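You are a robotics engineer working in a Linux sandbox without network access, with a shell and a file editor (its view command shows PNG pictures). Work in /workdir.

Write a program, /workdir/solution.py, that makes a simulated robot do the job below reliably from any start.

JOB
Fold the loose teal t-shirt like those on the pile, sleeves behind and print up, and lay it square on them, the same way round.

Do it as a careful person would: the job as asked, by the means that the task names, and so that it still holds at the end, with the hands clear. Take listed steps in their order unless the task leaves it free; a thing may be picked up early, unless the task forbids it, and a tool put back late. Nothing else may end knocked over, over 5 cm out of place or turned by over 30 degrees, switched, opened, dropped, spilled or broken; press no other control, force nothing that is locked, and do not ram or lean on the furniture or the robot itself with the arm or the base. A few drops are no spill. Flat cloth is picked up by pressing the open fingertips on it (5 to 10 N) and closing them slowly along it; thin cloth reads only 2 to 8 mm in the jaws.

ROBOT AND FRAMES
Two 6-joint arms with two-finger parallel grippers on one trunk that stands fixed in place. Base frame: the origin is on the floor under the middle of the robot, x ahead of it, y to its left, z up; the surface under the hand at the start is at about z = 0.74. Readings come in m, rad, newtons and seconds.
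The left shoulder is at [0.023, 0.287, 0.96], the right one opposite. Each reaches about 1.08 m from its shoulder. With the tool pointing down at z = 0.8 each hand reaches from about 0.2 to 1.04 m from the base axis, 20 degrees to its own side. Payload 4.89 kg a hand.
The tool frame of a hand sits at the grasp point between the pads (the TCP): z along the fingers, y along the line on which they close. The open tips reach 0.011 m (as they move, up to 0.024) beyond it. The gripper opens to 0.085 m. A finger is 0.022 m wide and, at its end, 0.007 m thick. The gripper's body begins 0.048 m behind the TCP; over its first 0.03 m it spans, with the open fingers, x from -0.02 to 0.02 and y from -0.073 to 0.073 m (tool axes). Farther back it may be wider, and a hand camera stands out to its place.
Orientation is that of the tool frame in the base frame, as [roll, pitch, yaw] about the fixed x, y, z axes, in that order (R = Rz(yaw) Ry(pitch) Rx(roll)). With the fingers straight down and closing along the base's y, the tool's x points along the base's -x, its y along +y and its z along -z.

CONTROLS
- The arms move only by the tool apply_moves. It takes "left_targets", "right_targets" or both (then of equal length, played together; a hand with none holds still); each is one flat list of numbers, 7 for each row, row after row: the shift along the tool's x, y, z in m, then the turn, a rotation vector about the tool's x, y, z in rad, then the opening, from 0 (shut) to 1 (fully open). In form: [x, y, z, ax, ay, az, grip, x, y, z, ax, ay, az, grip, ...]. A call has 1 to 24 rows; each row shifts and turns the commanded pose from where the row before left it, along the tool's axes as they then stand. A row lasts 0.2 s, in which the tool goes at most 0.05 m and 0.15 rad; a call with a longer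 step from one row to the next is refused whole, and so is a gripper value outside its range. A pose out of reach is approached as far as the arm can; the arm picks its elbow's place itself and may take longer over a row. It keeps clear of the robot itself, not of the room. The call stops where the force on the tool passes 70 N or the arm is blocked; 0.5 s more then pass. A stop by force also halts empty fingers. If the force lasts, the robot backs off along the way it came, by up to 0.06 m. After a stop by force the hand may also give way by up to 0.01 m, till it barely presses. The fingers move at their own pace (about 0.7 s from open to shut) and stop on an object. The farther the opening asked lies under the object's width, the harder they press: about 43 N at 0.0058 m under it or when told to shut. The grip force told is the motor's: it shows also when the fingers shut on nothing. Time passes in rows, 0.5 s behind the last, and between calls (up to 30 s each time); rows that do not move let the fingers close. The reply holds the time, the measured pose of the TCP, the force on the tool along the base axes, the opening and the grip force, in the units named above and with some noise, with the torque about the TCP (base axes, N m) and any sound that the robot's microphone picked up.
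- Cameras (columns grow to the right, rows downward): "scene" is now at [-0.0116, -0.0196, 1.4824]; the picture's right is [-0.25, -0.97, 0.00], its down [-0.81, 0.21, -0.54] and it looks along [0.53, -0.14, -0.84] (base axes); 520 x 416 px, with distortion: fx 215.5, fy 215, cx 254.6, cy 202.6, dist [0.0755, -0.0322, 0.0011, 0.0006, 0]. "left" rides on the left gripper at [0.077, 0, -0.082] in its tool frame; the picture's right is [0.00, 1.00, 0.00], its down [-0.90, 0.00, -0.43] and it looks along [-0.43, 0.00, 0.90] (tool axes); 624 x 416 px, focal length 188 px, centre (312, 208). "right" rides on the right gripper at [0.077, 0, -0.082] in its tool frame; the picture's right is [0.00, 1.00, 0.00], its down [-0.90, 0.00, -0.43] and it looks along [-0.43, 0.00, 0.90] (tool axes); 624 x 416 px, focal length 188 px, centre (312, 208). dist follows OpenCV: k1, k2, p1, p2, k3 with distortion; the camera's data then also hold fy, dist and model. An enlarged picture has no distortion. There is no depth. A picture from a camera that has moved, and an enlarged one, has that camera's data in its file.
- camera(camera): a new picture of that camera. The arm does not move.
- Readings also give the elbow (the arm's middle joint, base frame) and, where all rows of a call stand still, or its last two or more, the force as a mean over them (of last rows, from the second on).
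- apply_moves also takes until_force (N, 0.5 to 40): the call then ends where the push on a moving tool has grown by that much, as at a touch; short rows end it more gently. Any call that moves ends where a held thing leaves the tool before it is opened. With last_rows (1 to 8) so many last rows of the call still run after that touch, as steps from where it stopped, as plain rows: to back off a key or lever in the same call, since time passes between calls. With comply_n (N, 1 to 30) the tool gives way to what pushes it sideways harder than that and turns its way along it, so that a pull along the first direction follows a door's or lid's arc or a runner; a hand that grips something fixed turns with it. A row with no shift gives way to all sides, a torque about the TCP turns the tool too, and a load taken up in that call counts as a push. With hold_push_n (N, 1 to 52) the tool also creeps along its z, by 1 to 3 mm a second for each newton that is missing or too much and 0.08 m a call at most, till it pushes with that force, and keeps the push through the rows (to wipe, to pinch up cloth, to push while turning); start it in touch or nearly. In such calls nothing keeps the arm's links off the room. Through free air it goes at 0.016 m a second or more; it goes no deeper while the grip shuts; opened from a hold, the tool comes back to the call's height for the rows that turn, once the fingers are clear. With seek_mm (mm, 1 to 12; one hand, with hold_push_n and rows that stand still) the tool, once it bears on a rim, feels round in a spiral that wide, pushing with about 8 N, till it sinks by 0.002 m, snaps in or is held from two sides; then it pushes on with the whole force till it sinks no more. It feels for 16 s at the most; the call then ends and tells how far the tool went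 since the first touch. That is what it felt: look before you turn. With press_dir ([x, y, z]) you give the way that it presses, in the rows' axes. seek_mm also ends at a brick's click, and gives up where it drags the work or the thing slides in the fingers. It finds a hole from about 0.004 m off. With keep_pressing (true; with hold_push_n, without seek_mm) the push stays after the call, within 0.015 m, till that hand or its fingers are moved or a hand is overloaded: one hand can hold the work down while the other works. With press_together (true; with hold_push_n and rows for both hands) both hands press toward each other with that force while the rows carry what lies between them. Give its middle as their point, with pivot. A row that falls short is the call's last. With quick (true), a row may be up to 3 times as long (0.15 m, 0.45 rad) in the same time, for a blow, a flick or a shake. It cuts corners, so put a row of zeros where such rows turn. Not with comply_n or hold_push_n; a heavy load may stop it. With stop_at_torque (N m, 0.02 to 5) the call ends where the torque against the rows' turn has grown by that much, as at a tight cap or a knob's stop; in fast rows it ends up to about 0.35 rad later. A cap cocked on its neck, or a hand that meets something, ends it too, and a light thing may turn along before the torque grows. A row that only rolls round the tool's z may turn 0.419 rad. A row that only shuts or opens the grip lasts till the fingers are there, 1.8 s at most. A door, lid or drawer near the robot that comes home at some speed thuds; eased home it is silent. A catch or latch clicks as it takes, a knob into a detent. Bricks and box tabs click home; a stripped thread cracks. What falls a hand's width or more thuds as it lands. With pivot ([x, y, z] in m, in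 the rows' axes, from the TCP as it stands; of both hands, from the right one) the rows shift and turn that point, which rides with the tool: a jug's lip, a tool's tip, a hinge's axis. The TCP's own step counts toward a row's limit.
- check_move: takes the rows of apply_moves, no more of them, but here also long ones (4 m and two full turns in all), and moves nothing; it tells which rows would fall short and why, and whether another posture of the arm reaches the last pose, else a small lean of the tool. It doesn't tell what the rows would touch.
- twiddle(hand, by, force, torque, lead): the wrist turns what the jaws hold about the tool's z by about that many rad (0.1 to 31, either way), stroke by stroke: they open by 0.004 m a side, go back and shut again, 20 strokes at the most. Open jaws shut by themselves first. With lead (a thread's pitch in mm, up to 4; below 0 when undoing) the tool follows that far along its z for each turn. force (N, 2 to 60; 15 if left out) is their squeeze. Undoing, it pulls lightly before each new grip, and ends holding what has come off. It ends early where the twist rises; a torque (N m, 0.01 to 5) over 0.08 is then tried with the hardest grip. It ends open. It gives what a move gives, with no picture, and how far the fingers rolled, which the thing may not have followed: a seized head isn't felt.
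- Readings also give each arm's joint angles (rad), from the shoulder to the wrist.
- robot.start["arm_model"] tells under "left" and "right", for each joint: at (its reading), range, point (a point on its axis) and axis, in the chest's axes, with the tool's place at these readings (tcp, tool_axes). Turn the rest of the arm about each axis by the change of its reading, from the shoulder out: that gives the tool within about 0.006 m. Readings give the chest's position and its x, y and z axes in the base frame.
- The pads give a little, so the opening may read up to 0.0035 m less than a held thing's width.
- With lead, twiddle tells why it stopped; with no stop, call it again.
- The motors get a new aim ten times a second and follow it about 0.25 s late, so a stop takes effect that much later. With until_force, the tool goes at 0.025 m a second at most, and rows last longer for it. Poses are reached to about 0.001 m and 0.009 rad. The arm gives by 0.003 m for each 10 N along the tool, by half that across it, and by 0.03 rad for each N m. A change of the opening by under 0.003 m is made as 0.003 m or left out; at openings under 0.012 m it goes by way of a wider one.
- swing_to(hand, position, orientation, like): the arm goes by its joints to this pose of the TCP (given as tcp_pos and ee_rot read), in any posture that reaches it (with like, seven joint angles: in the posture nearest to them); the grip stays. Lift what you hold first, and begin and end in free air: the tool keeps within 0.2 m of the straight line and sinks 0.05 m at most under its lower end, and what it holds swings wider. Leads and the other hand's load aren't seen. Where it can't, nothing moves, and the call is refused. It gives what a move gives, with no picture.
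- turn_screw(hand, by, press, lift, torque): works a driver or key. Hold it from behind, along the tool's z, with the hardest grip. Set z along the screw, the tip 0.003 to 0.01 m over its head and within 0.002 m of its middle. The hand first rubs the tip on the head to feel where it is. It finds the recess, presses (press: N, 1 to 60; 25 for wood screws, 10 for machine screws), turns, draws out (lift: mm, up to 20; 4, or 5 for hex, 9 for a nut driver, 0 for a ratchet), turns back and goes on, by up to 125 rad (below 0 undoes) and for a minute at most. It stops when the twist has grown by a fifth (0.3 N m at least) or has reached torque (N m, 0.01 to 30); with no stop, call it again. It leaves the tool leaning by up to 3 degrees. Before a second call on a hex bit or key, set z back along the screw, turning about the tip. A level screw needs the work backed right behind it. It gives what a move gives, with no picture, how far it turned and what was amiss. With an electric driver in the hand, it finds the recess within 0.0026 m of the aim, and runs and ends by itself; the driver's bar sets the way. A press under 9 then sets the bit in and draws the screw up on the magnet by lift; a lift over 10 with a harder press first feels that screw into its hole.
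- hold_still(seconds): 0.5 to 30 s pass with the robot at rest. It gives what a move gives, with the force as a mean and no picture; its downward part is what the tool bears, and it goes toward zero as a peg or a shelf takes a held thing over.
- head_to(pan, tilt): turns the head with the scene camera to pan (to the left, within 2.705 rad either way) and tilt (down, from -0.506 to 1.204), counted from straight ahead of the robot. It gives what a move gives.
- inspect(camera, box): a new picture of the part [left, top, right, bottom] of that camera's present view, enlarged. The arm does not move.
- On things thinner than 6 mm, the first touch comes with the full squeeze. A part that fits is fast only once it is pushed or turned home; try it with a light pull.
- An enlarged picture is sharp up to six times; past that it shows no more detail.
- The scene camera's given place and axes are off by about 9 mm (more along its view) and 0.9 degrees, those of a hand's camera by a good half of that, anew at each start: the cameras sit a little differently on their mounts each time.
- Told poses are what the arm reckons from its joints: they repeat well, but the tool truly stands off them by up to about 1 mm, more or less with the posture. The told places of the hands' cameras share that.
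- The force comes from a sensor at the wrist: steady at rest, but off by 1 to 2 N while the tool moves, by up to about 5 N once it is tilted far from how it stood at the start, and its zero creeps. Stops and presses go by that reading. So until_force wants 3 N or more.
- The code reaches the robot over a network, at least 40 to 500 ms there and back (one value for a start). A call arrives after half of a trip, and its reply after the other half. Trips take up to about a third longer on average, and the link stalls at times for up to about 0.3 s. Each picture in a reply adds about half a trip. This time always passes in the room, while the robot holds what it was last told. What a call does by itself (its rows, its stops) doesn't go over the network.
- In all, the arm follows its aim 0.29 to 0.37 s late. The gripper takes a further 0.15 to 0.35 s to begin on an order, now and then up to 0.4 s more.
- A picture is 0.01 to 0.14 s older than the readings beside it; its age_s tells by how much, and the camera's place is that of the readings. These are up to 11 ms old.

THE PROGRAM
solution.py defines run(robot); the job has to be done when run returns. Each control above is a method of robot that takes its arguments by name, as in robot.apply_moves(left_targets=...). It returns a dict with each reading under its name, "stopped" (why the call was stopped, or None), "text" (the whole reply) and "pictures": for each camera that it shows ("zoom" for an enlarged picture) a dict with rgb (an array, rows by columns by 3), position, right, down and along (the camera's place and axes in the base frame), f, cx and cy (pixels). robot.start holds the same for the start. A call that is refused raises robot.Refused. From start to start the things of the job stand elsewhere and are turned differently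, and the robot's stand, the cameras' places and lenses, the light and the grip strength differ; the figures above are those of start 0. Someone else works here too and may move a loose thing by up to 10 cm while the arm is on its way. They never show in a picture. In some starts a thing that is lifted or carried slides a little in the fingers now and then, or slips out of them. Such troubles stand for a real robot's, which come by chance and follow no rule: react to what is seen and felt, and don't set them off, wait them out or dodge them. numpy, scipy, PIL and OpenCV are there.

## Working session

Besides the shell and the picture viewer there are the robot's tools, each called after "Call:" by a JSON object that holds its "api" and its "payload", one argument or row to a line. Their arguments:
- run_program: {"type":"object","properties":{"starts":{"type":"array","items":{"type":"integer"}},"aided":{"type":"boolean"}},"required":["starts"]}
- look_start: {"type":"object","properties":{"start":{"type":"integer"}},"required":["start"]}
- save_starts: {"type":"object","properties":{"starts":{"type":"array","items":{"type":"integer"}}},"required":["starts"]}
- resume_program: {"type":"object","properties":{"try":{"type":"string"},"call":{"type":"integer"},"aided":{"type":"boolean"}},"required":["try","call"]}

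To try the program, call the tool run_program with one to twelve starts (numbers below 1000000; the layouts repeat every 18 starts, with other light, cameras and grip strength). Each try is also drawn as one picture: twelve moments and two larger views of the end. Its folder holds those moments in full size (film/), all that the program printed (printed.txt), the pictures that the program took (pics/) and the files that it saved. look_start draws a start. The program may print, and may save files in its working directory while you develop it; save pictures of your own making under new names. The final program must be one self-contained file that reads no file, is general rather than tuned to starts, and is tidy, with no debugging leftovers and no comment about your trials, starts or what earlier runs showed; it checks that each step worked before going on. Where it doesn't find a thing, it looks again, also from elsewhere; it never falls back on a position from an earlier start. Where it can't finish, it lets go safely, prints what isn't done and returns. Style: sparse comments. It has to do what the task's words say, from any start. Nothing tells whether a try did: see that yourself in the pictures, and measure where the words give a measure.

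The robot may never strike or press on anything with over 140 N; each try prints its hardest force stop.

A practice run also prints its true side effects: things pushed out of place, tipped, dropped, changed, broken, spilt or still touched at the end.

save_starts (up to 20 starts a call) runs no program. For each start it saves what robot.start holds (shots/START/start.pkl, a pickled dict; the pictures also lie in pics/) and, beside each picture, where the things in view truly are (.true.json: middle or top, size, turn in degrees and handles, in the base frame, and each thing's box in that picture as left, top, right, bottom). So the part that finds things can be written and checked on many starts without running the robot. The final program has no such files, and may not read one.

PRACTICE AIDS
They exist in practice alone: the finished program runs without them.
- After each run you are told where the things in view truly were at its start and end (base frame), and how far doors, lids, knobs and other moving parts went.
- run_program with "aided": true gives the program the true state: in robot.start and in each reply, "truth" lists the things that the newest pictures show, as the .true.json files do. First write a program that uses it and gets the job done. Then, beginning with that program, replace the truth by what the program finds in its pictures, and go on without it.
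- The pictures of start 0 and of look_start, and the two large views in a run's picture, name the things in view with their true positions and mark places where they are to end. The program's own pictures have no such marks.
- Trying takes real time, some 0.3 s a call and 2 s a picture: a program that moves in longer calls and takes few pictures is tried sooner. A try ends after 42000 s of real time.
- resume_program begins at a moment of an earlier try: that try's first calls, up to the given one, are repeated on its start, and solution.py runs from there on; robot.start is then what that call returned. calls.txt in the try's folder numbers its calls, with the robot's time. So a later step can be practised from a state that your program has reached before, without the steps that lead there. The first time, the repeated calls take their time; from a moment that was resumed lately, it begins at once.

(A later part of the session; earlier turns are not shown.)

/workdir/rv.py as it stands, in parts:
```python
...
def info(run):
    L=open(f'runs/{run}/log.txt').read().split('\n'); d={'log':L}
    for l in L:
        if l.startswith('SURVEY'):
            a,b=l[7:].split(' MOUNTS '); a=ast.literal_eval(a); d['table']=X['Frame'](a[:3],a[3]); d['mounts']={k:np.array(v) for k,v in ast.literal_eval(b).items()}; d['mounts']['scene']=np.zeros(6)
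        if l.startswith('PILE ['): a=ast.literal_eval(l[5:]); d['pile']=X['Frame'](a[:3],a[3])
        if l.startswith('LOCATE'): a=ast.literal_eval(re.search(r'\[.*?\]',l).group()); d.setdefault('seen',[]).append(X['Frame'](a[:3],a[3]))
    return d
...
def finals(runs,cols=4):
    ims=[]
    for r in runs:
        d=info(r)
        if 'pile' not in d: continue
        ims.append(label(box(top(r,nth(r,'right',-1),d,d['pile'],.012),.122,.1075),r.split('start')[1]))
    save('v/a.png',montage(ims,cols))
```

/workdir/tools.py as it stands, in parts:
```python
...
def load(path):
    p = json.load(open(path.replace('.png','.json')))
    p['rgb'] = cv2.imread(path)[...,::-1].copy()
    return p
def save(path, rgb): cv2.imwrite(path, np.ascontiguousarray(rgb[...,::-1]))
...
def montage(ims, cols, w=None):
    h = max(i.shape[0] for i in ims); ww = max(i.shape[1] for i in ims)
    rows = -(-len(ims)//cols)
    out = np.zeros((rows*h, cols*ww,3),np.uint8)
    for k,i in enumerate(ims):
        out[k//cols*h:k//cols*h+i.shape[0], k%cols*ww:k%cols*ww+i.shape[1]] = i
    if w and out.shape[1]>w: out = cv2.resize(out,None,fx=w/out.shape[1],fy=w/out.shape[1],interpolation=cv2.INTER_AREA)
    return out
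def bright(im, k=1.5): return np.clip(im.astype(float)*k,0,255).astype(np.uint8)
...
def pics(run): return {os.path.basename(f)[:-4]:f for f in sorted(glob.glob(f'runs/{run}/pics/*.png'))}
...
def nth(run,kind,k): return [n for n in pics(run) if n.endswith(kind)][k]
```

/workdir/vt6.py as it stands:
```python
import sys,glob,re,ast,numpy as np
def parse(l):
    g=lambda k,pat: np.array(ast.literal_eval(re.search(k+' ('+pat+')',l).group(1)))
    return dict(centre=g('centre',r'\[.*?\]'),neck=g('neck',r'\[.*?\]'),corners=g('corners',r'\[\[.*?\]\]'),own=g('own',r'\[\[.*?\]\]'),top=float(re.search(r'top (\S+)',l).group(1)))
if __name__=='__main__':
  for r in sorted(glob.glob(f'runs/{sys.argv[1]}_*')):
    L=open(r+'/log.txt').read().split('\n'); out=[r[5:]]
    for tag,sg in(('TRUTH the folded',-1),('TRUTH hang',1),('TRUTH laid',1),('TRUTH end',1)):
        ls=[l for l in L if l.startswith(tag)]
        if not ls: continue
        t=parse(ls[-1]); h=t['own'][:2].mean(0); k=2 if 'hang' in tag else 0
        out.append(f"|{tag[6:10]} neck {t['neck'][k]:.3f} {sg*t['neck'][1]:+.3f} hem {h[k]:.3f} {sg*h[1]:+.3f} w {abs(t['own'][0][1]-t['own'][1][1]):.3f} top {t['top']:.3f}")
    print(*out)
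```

Call:
{"api": "run_program", "payload": {
  "starts": [120,123,126,127,128,129,131,133,134,135,136,137],
  "aided": true
}}

```text
start 120: the program ran to its end; ended at 171 s after 96 calls; force stops 0; side effects: none; picture: runs/012_start120/film.png
truly, at the start (base frame, m): teal recital t-shirt middle [0.583, -0.043, 0.742], its own corners (two of the hem, then the upper outer ends) [[0.332, -0.236, 0.742], [0.316, 0.128, 0.743], [0.698, 0.237, 0.743], [0.722, -0.311, 0.743]], the middle of its top edge [0.807, -0.033, 0.742], 100% lying open; folded recital t-shirt middle [0.51, -0.444, 0.792], turned -69.0 degrees; folded recital t-shirt middle [0.516, -0.449, 0.771], turned -68.0 degrees; folded recital t-shirt middle [0.52, -0.439, 0.75], turned -71.0 degrees
truly, at the end (base frame, m): teal recital t-shirt middle [0.5, -0.446, 0.814], its own corners (two of the hem, then the upper outer ends) [[0.582, -0.355, 0.819], [0.613, -0.458, 0.821], [0.528, -0.381, 0.816], [0.552, -0.472, 0.815]], the middle of its top edge [0.614, -0.397, 0.805], 27% lying open; folded recital t-shirt middle [0.51, -0.444, 0.792], turned -69.0 degrees; folded recital t-shirt middle [0.516, -0.449, 0.771], turned -68.0 degrees; folded recital t-shirt middle [0.52, -0.439, 0.75], turned -71.0 degrees

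start 123: the program ran to its end; ended at 174 s after 95 calls; force stops 0; side effects: none; picture: runs/012_start123/film.png
truly, at the start (base frame, m): teal recital t-shirt middle [0.642, -0.079, 0.742], its own corners (two of the hem, then the upper outer ends) [[0.402, -0.287, 0.742], [0.365, 0.076, 0.743], [0.74, 0.207, 0.743], [0.796, -0.339, 0.743]], the middle of its top edge [0.865, -0.056, 0.742], 100% lying open; folded recital t-shirt middle [0.524, -0.447, 0.792], turned -97.0 degrees; folded recital t-shirt middle [0.526, -0.458, 0.771], turned -96.0 degrees; folded recital t-shirt middle [0.532, -0.455, 0.75], turned -98.0 degrees
truly, at the end (base frame, m): teal recital t-shirt middle [0.518, -0.451, 0.815], its own corners (two of the hem, then the upper outer ends) [[0.649, -0.416, 0.811], [0.616, -0.519, 0.807], [0.574, -0.417, 0.818], [0.561, -0.496, 0.813]], the middle of its top edge [0.638, -0.47, 0.804], 28% lying open; folded recital t-shirt middle [0.524, -0.447, 0.792], turned -97.0 degrees; folded recital t-shirt middle [0.526, -0.458, 0.771], turned -96.0 degrees; folded recital t-shirt middle [0.532, -0.455, 0.75], turned -98.0 degrees

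start 126: the program ran to its end; ended at 152 s after 96 calls; force stops 0; side effects: none; picture: runs/012_start126/film.png
truly, at the start (base frame, m): teal recital t-shirt middle [0.651, -0.127, 0.742], its own corners (two of the hem, then the upper outer ends) [[0.408, -0.332, 0.742], [0.376, 0.032, 0.743], [0.753, 0.157, 0.743], [0.801, -0.39, 0.743]], the middle of its top edge [0.874, -0.108, 0.742], 100% lying open; folded recital t-shirt middle [0.595, -0.554, 0.792], turned -96.0 degrees; folded recital t-shirt middle [0.596, -0.565, 0.771], turned -95.0 degrees; folded recital t-shirt middle [0.602, -0.562, 0.75], turned -98.0 degrees
truly, at the end (base frame, m): teal recital t-shirt middle [0.585, -0.553, 0.822], its own corners (two of the hem, then the upper outer ends) [[0.664, -0.509, 0.805], [0.655, -0.616, 0.805], [0.647, -0.528, 0.834], [0.632, -0.592, 0.824]], the middle of its top edge [0.669, -0.567, 0.804], 24% lying open; folded recital t-shirt middle [0.595, -0.554, 0.792], turned -96.0 degrees; folded recital t-shirt middle [0.596, -0.565, 0.771], turned -95.0 degrees; folded recital t-shirt middle [0.602, -0.562, 0.75], turned -98.0 degrees

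start 127: the program ran to its end; ended at 169 s after 99 calls; force stops 0; side effects: none; picture: runs/012_start127/film.png
truly, at the start (base frame, m): teal recital t-shirt middle [0.57, 0.039, 0.742], its own corners (two of the hem, then the upper outer ends) [[0.292, -0.113, 0.742], [0.332, 0.249, 0.743], [0.727, 0.298, 0.743], [0.665, -0.248, 0.743]], the middle of its top edge [0.792, 0.014, 0.742], 100% lying open; folded recital t-shirt middle [0.504, -0.472, 0.792], turned -107.0 degrees; folded recital t-shirt middle [0.504, -0.484, 0.771], turned -105.0 degrees; folded recital t-shirt middle [0.511, -0.478, 0.75], turned -108.0 degrees
truly, at the end (base frame, m): teal recital t-shirt middle [0.5, -0.478, 0.816], its own corners (two of the hem, then the upper outer ends) [[0.615, -0.485, 0.808], [0.583, -0.567, 0.809], [0.552, -0.437, 0.817], [0.517, -0.534, 0.829]], the middle of its top edge [0.616, -0.528, 0.8], 27% lying open; folded recital t-shirt middle [0.504, -0.472, 0.792], turned -107.0 degrees; folded recital t-shirt middle [0.504, -0.484, 0.771], turned -105.0 degrees; folded recital t-shirt middle [0.511, -0.478, 0.75], turned -108.0 degrees

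start 128: the program ran to its end; ended at 197 s after 96 calls; force stops 0; side effects: none; picture: runs/012_start128/film.png
truly, at the start (base frame, m): teal recital t-shirt middle [0.591, 0.088, 0.742], its own corners (two of the hem, then the upper outer ends) [[0.351, -0.119, 0.742], [0.314, 0.244, 0.743], [0.69, 0.374, 0.743], [0.744, -0.173, 0.743]], the middle of its top edge [0.814, 0.11, 0.742], 100% lying open; folded recital t-shirt middle [0.487, -0.368, 0.792], turned -115.0 degrees; folded recital t-shirt middle [0.486, -0.375, 0.771], turned -114.0 degrees; folded recital t-shirt middle [0.494, -0.369, 0.75], turned -116.0 degrees
truly, at the end (base frame, m): teal recital t-shirt middle [0.48, -0.369, 0.815], its own corners (two of the hem, then the upper outer ends) [[0.621, -0.356, 0.811], [0.55, -0.46, 0.813], [0.535, -0.344, 0.823], [0.492, -0.434, 0.817]], the middle of its top edge [0.588, -0.433, 0.803], 28% lying open; folded recital t-shirt middle [0.487, -0.368, 0.792], turned -115.0 degrees; folded recital t-shirt middle [0.486, -0.374, 0.771], turned -114.0 degrees; folded recital t-shirt middle [0.494, -0.369, 0.75], turned -116.0 degrees

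start 129: the program ran to its end; ended at 172 s after 96 calls; force stops 0; side effects: none; picture: runs/012_start129/film.png
truly, at the start (base frame, m): teal recital t-shirt middle [0.518, -0.027, 0.742], its own corners (two of the hem, then the upper outer ends) [[0.266, -0.219, 0.742], [0.252, 0.146, 0.743], [0.634, 0.252, 0.743], [0.655, -0.296, 0.743]], the middle of its top edge [0.742, -0.018, 0.742], 100% lying open; folded recital t-shirt middle [0.389, -0.459, 0.792], turned -91.0 degrees; folded recital t-shirt middle [0.392, -0.465, 0.771], turned -90.0 degrees; folded recital t-shirt middle [0.396, -0.461, 0.75], turned -92.0 degrees
truly, at the end (base frame, m): teal recital t-shirt middle [0.379, -0.461, 0.814], its own corners (two of the hem, then the upper outer ends) [[0.497, -0.415, 0.807], [0.482, -0.526, 0.807], [0.423, -0.413, 0.816], [0.408, -0.515, 0.819]], the middle of its top edge [0.502, -0.465, 0.804], 27% lying open; folded recital t-shirt middle [0.389, -0.459, 0.792], turned -91.0 degrees; folded recital t-shirt middle [0.392, -0.465, 0.771], turned -90.0 degrees; folded recital t-shirt middle [0.396, -0.461, 0.75], turned -92.0 degrees

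start 131: the program ran to its end; ended at 167 s after 99 calls; force stops 0; side effects: none; picture: runs/012_start131/film.png
truly, at the start (base frame, m): teal recital t-shirt middle [0.606, -0.091, 0.742], its own corners (two of the hem, then the upper outer ends) [[0.369, -0.302, 0.742], [0.327, 0.06, 0.743], [0.7, 0.197, 0.743], [0.764, -0.348, 0.743]], the middle of its top edge [0.828, -0.064, 0.742], 100% lying open; folded recital t-shirt middle [0.464, -0.593, 0.792], turned -80.0 degrees; folded recital t-shirt middle [0.471, -0.593, 0.771], turned -79.0 degrees; folded recital t-shirt middle [0.475, -0.586, 0.75], turned -82.0 degrees
truly, at the end (base frame, m): teal recital t-shirt middle [0.458, -0.604, 0.816], its own corners (two of the hem, then the upper outer ends) [[0.557, -0.549, 0.811], [0.56, -0.644, 0.806], [0.502, -0.55, 0.83], [0.477, -0.654, 0.816]], the middle of its top edge [0.586, -0.581, 0.802], 28% lying open; folded recital t-shirt middle [0.464, -0.593, 0.792], turned -80.0 degrees; folded recital t-shirt middle [0.471, -0.593, 0.771], turned -79.0 degrees; folded recital t-shirt middle [0.475, -0.586, 0.75], turned -82.0 degrees

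start 133: the program ran to its end; ended at 156 s after 95 calls; force stops 0; side effects: none; picture: runs/012_start133/film.png
truly, at the start (base frame, m): teal recital t-shirt middle [0.627, -0.046, 0.742], its own corners (two of the hem, then the upper outer ends) [[0.353, -0.206, 0.742], [0.383, 0.158, 0.743], [0.776, 0.217, 0.743], [0.731, -0.33, 0.743]], the middle of its top edge [0.85, -0.064, 0.742], 100% lying open; folded recital t-shirt middle [0.493, -0.503, 0.792], turned -67.0 degrees; folded recital t-shirt middle [0.499, -0.509, 0.771], turned -66.0 degrees; folded recital t-shirt middle [0.502, -0.5, 0.75], turned -69.0 degrees
truly, at the end (base frame, m): teal recital t-shirt middle [0.487, -0.502, 0.815], its own corners (two of the hem, then the upper outer ends) [[0.575, -0.402, 0.807], [0.621, -0.505, 0.808], [0.508, -0.437, 0.818], [0.541, -0.526, 0.814]], the middle of its top edge [0.597, -0.454, 0.806], 27% lying open; folded recital t-shirt middle [0.493, -0.503, 0.792], turned -67.0 degrees; folded recital t-shirt middle [0.499, -0.509, 0.771], turned -66.0 degrees; folded recital t-shirt middle [0.502, -0.5, 0.75], turned -69.0 degrees

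start 134: the program ran to its end; ended at 156 s after 96 calls; force stops 0; side effects: none; picture: runs/012_start134/film.png
truly, at the start (base frame, m): teal recital t-shirt middle [0.584, 0.118, 0.742], its own corners (two of the hem, then the upper outer ends) [[0.389, -0.133, 0.742], [0.282, 0.215, 0.743], [0.624, 0.417, 0.743], [0.786, -0.107, 0.743]], the middle of its top edge [0.798, 0.184, 0.742], 100% lying open; folded recital t-shirt middle [0.488, -0.333, 0.792], turned -92.0 degrees; folded recital t-shirt middle [0.49, -0.341, 0.771], turned -91.0 degrees; folded recital t-shirt middle [0.496, -0.337, 0.75], turned -94.0 degrees
truly, at the end (base frame, m): teal recital t-shirt middle [0.478, -0.334, 0.813], its own corners (two of the hem, then the upper outer ends) [[0.608, -0.284, 0.803], [0.596, -0.372, 0.81], [0.507, -0.275, 0.819], [0.5, -0.393, 0.811]], the middle of its top edge [0.6, -0.34, 0.81], 27% lying open; folded recital t-shirt middle [0.488, -0.333, 0.792], turned -92.0 degrees; folded recital t-shirt middle [0.49, -0.341, 0.771], turned -91.0 degrees; folded recital t-shirt middle [0.496, -0.337, 0.75], turned -94.0 degrees

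start 135: the program ran to its end; ended at 154 s after 96 calls; force stops 0; side effects: none; picture: runs/012_start135/film.png
truly, at the start (base frame, m): teal recital t-shirt middle [0.577, 0.083, 0.742], its own corners (two of the hem, then the upper outer ends) [[0.305, -0.08, 0.742], [0.331, 0.284, 0.743], [0.723, 0.348, 0.743], [0.684, -0.199, 0.743]], the middle of its top edge [0.8, 0.067, 0.742], 100% lying open; folded recital t-shirt middle [0.486, -0.416, 0.792], turned -108.0 degrees; folded recital t-shirt middle [0.486, -0.427, 0.771], turned -107.0 degrees; folded recital t-shirt middle [0.493, -0.421, 0.75], turned -110.0 degrees
truly, at the end (base frame, m): teal recital t-shirt middle [0.482, -0.414, 0.814], its own corners (two of the hem, then the upper outer ends) [[0.612, -0.393, 0.807], [0.569, -0.51, 0.809], [0.548, -0.394, 0.816], [0.501, -0.468, 0.817]], the middle of its top edge [0.593, -0.465, 0.803], 28% lying open; folded recital t-shirt middle [0.486, -0.416, 0.792], turned -108.0 degrees; folded recital t-shirt middle [0.486, -0.427, 0.771], turned -107.0 degrees; folded recital t-shirt middle [0.493, -0.421, 0.75], turned -110.0 degrees

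start 136: the program ran to its end; ended at 154 s after 95 calls; force stops 0; side effects: none; picture: runs/012_start136/film.png
truly, at the start (base frame, m): teal recital t-shirt middle [0.521, 0.0, 0.742], its own corners (two of the hem, then the upper outer ends) [[0.244, -0.154, 0.742], [0.282, 0.209, 0.743], [0.676, 0.26, 0.743], [0.618, -0.286, 0.743]], the middle of its top edge [0.744, -0.023, 0.742], 100% lying open; folded recital t-shirt middle [0.414, -0.474, 0.792], turned -86.0 degrees; folded recital t-shirt middle [0.42, -0.476, 0.771], turned -85.0 degrees; folded recital t-shirt middle [0.425, -0.472, 0.75], turned -88.0 degrees
truly, at the end (base frame, m): teal recital t-shirt middle [0.405, -0.473, 0.814], its own corners (two of the hem, then the upper outer ends) [[0.522, -0.403, 0.813], [0.526, -0.523, 0.812], [0.444, -0.421, 0.819], [0.459, -0.507, 0.81]], the middle of its top edge [0.525, -0.461, 0.808], 27% lying open; folded recital t-shirt middle [0.414, -0.474, 0.792], turned -86.0 degrees; folded recital t-shirt middle [0.421, -0.476, 0.771], turned -85.0 degrees; folded recital t-shirt middle [0.425, -0.472, 0.75], turned -88.0 degrees

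start 137: the program ran to its end; ended at 150 s after 96 calls; force stops 0; side effects: none; picture: runs/012_start137/film.png
truly, at the start (base frame, m): teal recital t-shirt middle [0.548, 0.122, 0.742], its own corners (two of the hem, then the upper outer ends) [[0.366, -0.138, 0.742], [0.242, 0.205, 0.743], [0.574, 0.423, 0.743], [0.761, -0.093, 0.743]], the middle of its top edge [0.759, 0.198, 0.742], 100% lying open; folded recital t-shirt middle [0.423, -0.293, 0.792], turned -73.0 degrees; folded recital t-shirt middle [0.43, -0.295, 0.771], turned -72.0 degrees; folded recital t-shirt middle [0.433, -0.285, 0.75], turned -75.0 degrees
truly, at the end (base frame, m): teal recital t-shirt middle [0.415, -0.29, 0.816], its own corners (two of the hem, then the upper outer ends) [[0.492, -0.19, 0.806], [0.529, -0.31, 0.806], [0.462, -0.25, 0.815], [0.468, -0.32, 0.822]], the middle of its top edge [0.533, -0.251, 0.802], 28% lying open; folded recital t-shirt middle [0.423, -0.293, 0.792], turned -73.0 degrees; folded recital t-shirt middle [0.43, -0.295, 0.771], turned -72.0 degrees; folded recital t-shirt middle [0.433, -0.285, 0.75], turned -75.0 degrees
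```

```bash
cd /workdir; cat runs/012_*/printed.txt; python vt6.py 012; python - <<'E'
from rv import *
S=(120,123,126,127,128,129,131,133,134,135,136,137)
finals([f'012_start{s}' for s in S])
for s in S:
    L=info(f'012_start{s}')['log']
    print(s,L[0][5:],[l for l in L if l.startswith('TRUTH end')][0].split('corners')[1].split('own')[0],[l[-24:] for l in L if 'fit pile_unm' in l or 'fit check' in l])
E
```

```text
012_start120 |the  neck 0.104 +0.004 hem 0.102 -0.013 w 0.070 top 0.036 |hang neck -0.212 -0.002 hem -0.206 +0.000 w 0.092 top 0.027 |laid neck 0.115 +0.005 hem 0.096 +0.002 w 0.106 top 0.045 |end neck 0.114 +0.006 hem 0.095 +0.003 w 0.107 top 0.032
012_start123 |the  neck 0.102 +0.004 hem 0.108 -0.003 w 0.057 top 0.037 |hang neck -0.214 +0.002 hem -0.203 +0.016 w 0.122 top 0.027 |laid neck 0.120 -0.001 hem 0.111 -0.006 w 0.106 top 0.043 |end neck 0.114 -0.009 hem 0.108 -0.007 w 0.106 top 0.033
012_start126 |the  neck 0.104 -0.001 hem 0.111 -0.007 w 0.053 top 0.034 |hang neck -0.217 -0.004 hem -0.213 +0.005 w 0.120 top 0.026 |laid neck 0.076 -0.004 hem 0.066 -0.001 w 0.107 top 0.051 |end neck 0.076 -0.005 hem 0.066 -0.002 w 0.107 top 0.051
012_start127 |the  neck 0.104 -0.000 hem 0.111 -0.002 w 0.060 top 0.033 |hang neck -0.213 -0.009 hem -0.205 +0.006 w 0.092 top 0.026 |laid neck 0.120 -0.004 hem 0.104 -0.009 w 0.087 top 0.043 |end neck 0.119 -0.007 hem 0.102 -0.011 w 0.088 top 0.038
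012_start128 |the  neck 0.105 +0.007 hem 0.110 -0.001 w 0.053 top 0.035 |hang neck -0.212 -0.009 hem -0.207 +0.006 w 0.112 top 0.025 |laid neck 0.120 -0.017 hem 0.106 +0.006 w 0.125 top 0.043 |end neck 0.118 -0.017 hem 0.106 +0.005 w 0.124 top 0.034
012_start129 |the  neck 0.106 +0.002 hem 0.105 -0.017 w 0.069 top 0.036 |hang neck -0.215 -0.009 hem -0.207 -0.018 w 0.097 top 0.024 |laid neck 0.115 -0.005 hem 0.102 -0.011 w 0.109 top 0.043 |end neck 0.113 -0.005 hem 0.101 -0.011 w 0.111 top 0.034
012_start131 |the  neck 0.104 +0.004 hem 0.107 -0.012 w 0.080 top 0.035 |hang neck -0.216 -0.001 hem -0.204 -0.005 w 0.088 top 0.027 |laid neck 0.120 +0.003 hem 0.089 -0.004 w 0.093 top 0.043 |end neck 0.118 +0.009 hem 0.089 -0.003 w 0.095 top 0.037
012_start133 |the  neck 0.102 -0.000 hem 0.117 +0.004 w 0.042 top 0.035 |hang neck -0.210 +0.003 hem -0.215 +0.010 w 0.112 top 0.027 |laid neck 0.115 +0.005 hem 0.116 +0.006 w 0.112 top 0.044 |end neck 0.114 +0.005 hem 0.116 +0.006 w 0.113 top 0.032
012_start134 |the  neck 0.103 +0.001 hem 0.109 -0.017 w 0.069 top 0.035 |hang neck -0.210 -0.003 hem -0.210 +0.007 w 0.078 top 0.026 |laid neck 0.118 -0.006 hem 0.113 +0.010 w 0.089 top 0.043 |end neck 0.111 -0.003 hem 0.113 +0.009 w 0.088 top 0.032
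012_start135 |the  neck 0.104 -0.003 hem 0.114 +0.001 w 0.049 top 0.043 |hang neck -0.213 -0.013 hem -0.210 +0.005 w 0.107 top 0.028 |laid neck 0.119 -0.012 hem 0.113 +0.000 w 0.124 top 0.045 |end neck 0.117 -0.013 hem 0.111 -0.001 w 0.125 top 0.032
012_start136 |the  neck 0.105 +0.001 hem 0.115 -0.003 w 0.067 top 0.032 |hang neck -0.211 -0.003 hem -0.212 +0.002 w 0.115 top 0.025 |laid neck 0.116 +0.007 hem 0.114 +0.005 w 0.121 top 0.041 |end neck 0.113 +0.006 hem 0.112 +0.004 w 0.120 top 0.032
012_start137 |the  neck 0.106 +0.003 hem 0.105 +0.009 w 0.063 top 0.034 |hang neck -0.214 +0.006 hem -0.204 +0.007 w 0.106 top 0.025 |laid neck 0.116 +0.008 hem 0.096 +0.015 w 0.125 top 0.044 |end neck 0.117 +0.008 hem 0.096 +0.015 w 0.126 top 0.038
120 {'taper': 0.012, 'land': 0.055, 'stroke': 0.018}  [[-0.126, 0.087, 0.015], [-0.121, -0.09, 0.019], [0.106, -0.098, 0.011], [0.1, 0.108, 0.012]]  [' share 0.73 moved 0.0074', 'k share 1.0 moved 0.0079']
123 {'taper': 0.008, 'land': 0.025, 'stroke': 0.015}  [[-0.124, -0.089, 0.013], [0.099, -0.112, 0.013], [0.105, 0.105, 0.017], [-0.108, 0.096, 0.011]]  [' share 0.66 moved 0.0081', 'k share 1.0 moved 0.0171']
126 {'taper': 0.008, 'land': 0.04, 'stroke': 0.015}  [[-0.113, -0.092, 0.018], [0.091, -0.091, 0.016], [0.11, 0.085, 0.013], [-0.11, 0.092, 0.013]]  [' share 0.55 moved 0.0108', 'k share 1.0 moved 0.0151']
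127 {'taper': 0.008, 'land': 0.04, 'stroke': 0.015}  [[-0.114, -0.094, 0.028], [0.106, -0.101, 0.001], [0.115, 0.097, 0.015], [-0.11, 0.095, 0.019]]  [' share 0.75 moved 0.0143', ' share 0.78 moved 0.0059', 'le share 0.9 moved 0.003', 'k share 1.0 moved 0.0179']
128 {'taper': 0.008, 'land': 0.025, 'stroke': 0.015}  [[-0.12, -0.098, 0.015], [0.099, -0.11, 0.001], [0.105, 0.104, 0.01], [-0.11, 0.088, 0.022]]  [' share 0.74 moved 0.0094', 'k share 1.0 moved 0.0256']
129 {'taper': 0.008, 'land': 0.04, 'stroke': 0.015}  [[-0.116, 0.089, 0.024], [-0.115, -0.094, 0.025], [0.1, -0.108, 0.012], [0.114, 0.09, 0.013]]  ['e share 0.67 moved 0.009', ' share 0.98 moved 0.0127']
131 {'taper': 0.008, 'land': 0.04, 'stroke': 0.015}  [[-0.113, 0.098, 0.018], [-0.115, -0.098, 0.025], [0.113, -0.096, 0.003], [0.113, 0.09, 0.002]]  [' share 0.67 moved 0.0154', ' share 0.71 moved 0.0192', ' share 0.51 moved 0.0044', ' share 0.98 moved 0.0247']
133 {'taper': 0.012, 'land': 0.055, 'stroke': 0.018}  [[-0.117, 0.096, 0.018], [-0.112, -0.092, 0.013], [0.111, -0.098, 0.025], [0.101, 0.109, 0.02]]  [' share 0.71 moved 0.0051', 'k share 1.0 moved 0.0113']
134 {'taper': 0.012, 'land': 0.055, 'stroke': 0.018}  [[-0.123, -0.091, 0.021], [0.102, -0.102, 0.009], [0.11, 0.097, 0.012], [-0.117, 0.094, 0.016]]  ['e share 0.84 moved 0.005', 'k share 1.0 moved 0.0093']
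135 {'taper': 0.008, 'land': 0.04, 'stroke': 0.015}  [[-0.118, -0.088, 0.018], [0.103, -0.114, 0.017], [0.111, 0.099, 0.012], [-0.108, 0.099, 0.018]]  [' share 0.76 moved 0.0112', ' share 0.98 moved 0.0183']
136 {'taper': 0.008, 'land': 0.04, 'stroke': 0.015}  [[-0.114, 0.095, 0.02], [-0.115, -0.09, 0.02], [0.105, -0.099, 0.02], [0.096, 0.117, 0.017]]  [' share 0.78 moved 0.0071', 'k share 1.0 moved 0.0106']
137 {'taper': 0.008, 'land': 0.025, 'stroke': 0.015}  [[-0.121, 0.093, 0.008], [-0.111, -0.096, 0.024], [0.112, -0.098, 0.006], [0.101, 0.112, 0.015]]  [' share 0.75 moved 0.0046', 'k share 1.0 moved 0.0189']
```

View /workdir/v/a.png

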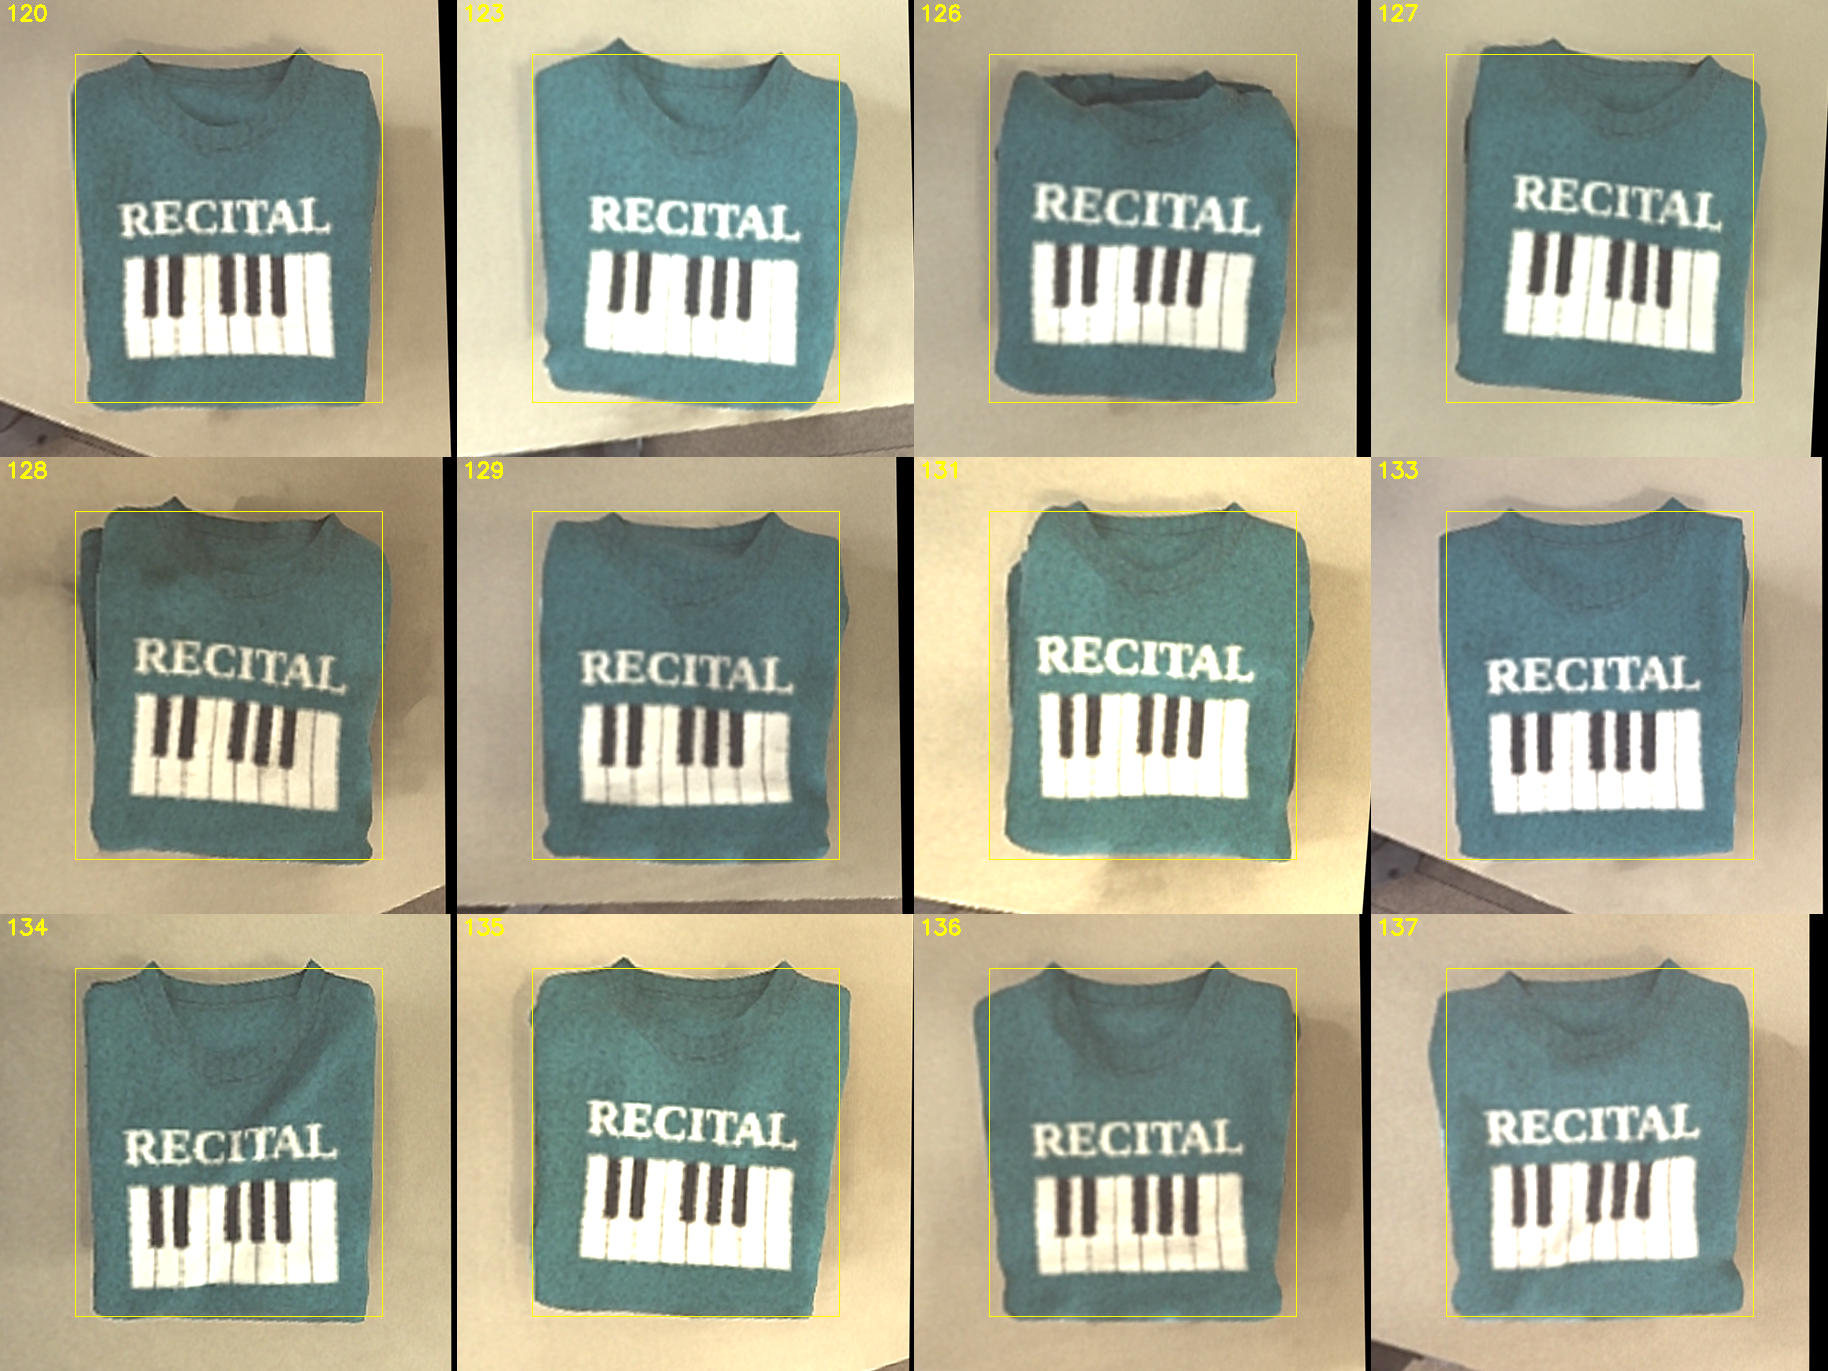

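```bash
cd /workdir; tail -32 runs/012_start126/log.txt | cut -c1-330; tail -16 runs/012_start126/calls.txt | cut -c1-120; python - <<'E'
from tools import *
r='012_start126'; P=pics(r); zs=[n for n in P if n.endswith('zoom')][-3:]
ims=[cv2.resize(bright(load(P[n])['rgb'],1.3),(624,500)) for n in zs]+[bright(load(P[nth(r,h,k)])['rgb'],1.3) for h,k in(('left',-1),('right',-2),('right',-1))]
save('v/a.png',montage(ims,3))
E
```

```text
  81 pic right look<unmoved<pinch<pick_up<put_on_pile
   fit unmoved<pinch<pick_up<put_on_pile share 0.92 moved 0.0033
  82 t=127.4 press<pinch<pick_up<put_on_pile | l z=0.7653 F=[0.4, 0.8, 7.1] w=0.0532 | r z=0.7661 F=[0.3, -0.2, 3.7] w=0.0528 
  83 t=130.0 pinch<pick_up<put_on_pile | l z=0.7696 F=[3.1, -0.6, 11.1] w=0.0068 | r z=0.7692 F=[1.9, 1.9, 8.9] w=0.0088 
  84 t=133.3 carry<pick_up<put_on_pile | l z=1.064 F=[0.0, 0.1, -1.0] w=0.0064 | r z=1.0668 F=[0.1, 0.2, 1.2] w=0.0084 
  85 pic scene put_on_pile
TRUTH hang centre [-0.003, 0.001, -0.091] top 0.026 neck [0.013, -0.004, -0.217] corners [[-0.061, -0.062, -0.191], [0.009, -0.093, -0.036], [0.016, 0.097, -0.182], [-0.039, 0.097, -0.191]] own [[-0.016, 0.065, -0.218], [-0.008, -0.055, -0.208], [-0.003, 0.044, -0.129], [0.004, -0.045, -0.14]]
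   leans 0.162 0.229 [[70.0, -35.0], [20.0, 0.0]] 0.063
   leans 0.073 0.229 [[60.0, -35.0], [20.0, 0.0]] 0.007
   leans 0.064 0.229 [[60.0, -35.0], [20.0, 0.0]] 0.001
   leans 0.0 0.0 [[10.0, -0.0], [0.0, 0.0]] 0.0
  86 t=138.8 carry<bring_over<put_on_pile | l z=1.0486 F=[2.1, 1.3, -1.4] w=0.006 | r z=1.0643 F=[0.2, 1.0, 1.6] w=0.0084 
  87 pic left look<pile_unmoved<bring_over<put_on_pile
  88 pic right look<pile_unmoved<bring_over<put_on_pile
   fit pile_unmoved<bring_over<put_on_pile share 0.55 moved 0.0108
UNMOVED True
TRUTH over centre [0.067, 0.001, 0.147] top 0.263 neck [0.078, 0.0, 0.023] corners [[0.016, -0.066, 0.042], [0.075, -0.097, 0.088], [0.129, 0.077, 0.043], [0.054, 0.095, 0.24]] own [[0.06, 0.052, 0.016], [0.067, -0.051, 0.027], [0.066, 0.048, 0.112], [0.073, -0.038, 0.097]]
   leans 0.035 0.144 [[50.0, -28.0], [10.0, 0.0]] 0.0
   leans -0.085 0.018 [[20.0, -14.0], [10.0, 0.0]] 0.0
   leans -0.12 0.025 [[10.0, -14.0], [10.0, 0.0]] 0.0
  89 t=143.2 lay_down<put_on_pile | l z=0.8412 F=[2.1, 0.3, 2.2] w=0.006 | r z=0.8444 F=[1.2, -0.2, 0.9] w=0.0084 
  90 pic scene lay_down<put_on_pile
TRUTH laid centre [-0.007, -0.0, 0.021] top 0.051 neck [0.076, -0.004, 0.002] corners [[-0.086, -0.094, 0.016], [0.091, -0.091, 0.017], [0.109, 0.086, 0.014], [-0.084, 0.1, 0.019]] own [[0.064, 0.053, 0.004], [0.067, -0.054, 0.004], [0.049, 0.032, 0.033], [0.042, -0.034, 0.023]]
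  91 t=144.8 lay_down<put_on_pile | l z=0.8424 F=[1.5, 0.9, -0.3] w=0.03 | r z=0.8467 F=[0.1, -1.0, 1.0] w=0.0304 
  92 t=146.5 lay_down<put_on_pile | l z=0.844 F=[0.8, 0.7, -0.3] w=0.03 | r z=0.847 F=[0.6, -0.5, 1.1] w=0.0304 
  93 t=149.7 lay_down<put_on_pile | l z=0.9705 F=[0.3, -0.1, -0.3] w=0.0852 | r z=0.9072 F=[-0.4, -0.4, 1.0] w=0.0304 
  94 t=151.8 look_at_pile<check<check | r z=1.0632 F=[-0.4, -0.1, 0.8] w=0.0852 
  95 pic right look<look_at_pile<check<check
   fit check<check share 1.0 moved 0.0151
  96 pic scene check
TRUTH end centre [-0.009, -0.0, 0.02] top 0.051 neck [0.076, -0.005, 0.002] corners [[-0.113, -0.092, 0.018], [0.091, -0.091, 0.016], [0.11, 0.085, 0.013], [-0.11, 0.092, 0.013]] own [[0.064, 0.052, 0.003], [0.067, -0.055, 0.003], [0.049, 0.031, 0.032], [0.042, -0.034, 0.022]]
PILE true in mine [0.0007, -0.0003] 0.5
81 125.8 s camera
82 127.4 s apply_moves
83 130.0 s apply_moves
84 133.3 s apply_moves
85 133.3 s inspect
86 138.8 s apply_moves
87 138.8 s camera
88 139.0 s camera
89 143.2 s apply_moves
90 143.3 s inspect
91 144.8 s apply_moves
92 146.5 s apply_moves
93 149.7 s apply_moves
94 151.8 s apply_moves
95 151.9 s camera
96 152.1 s inspect
```

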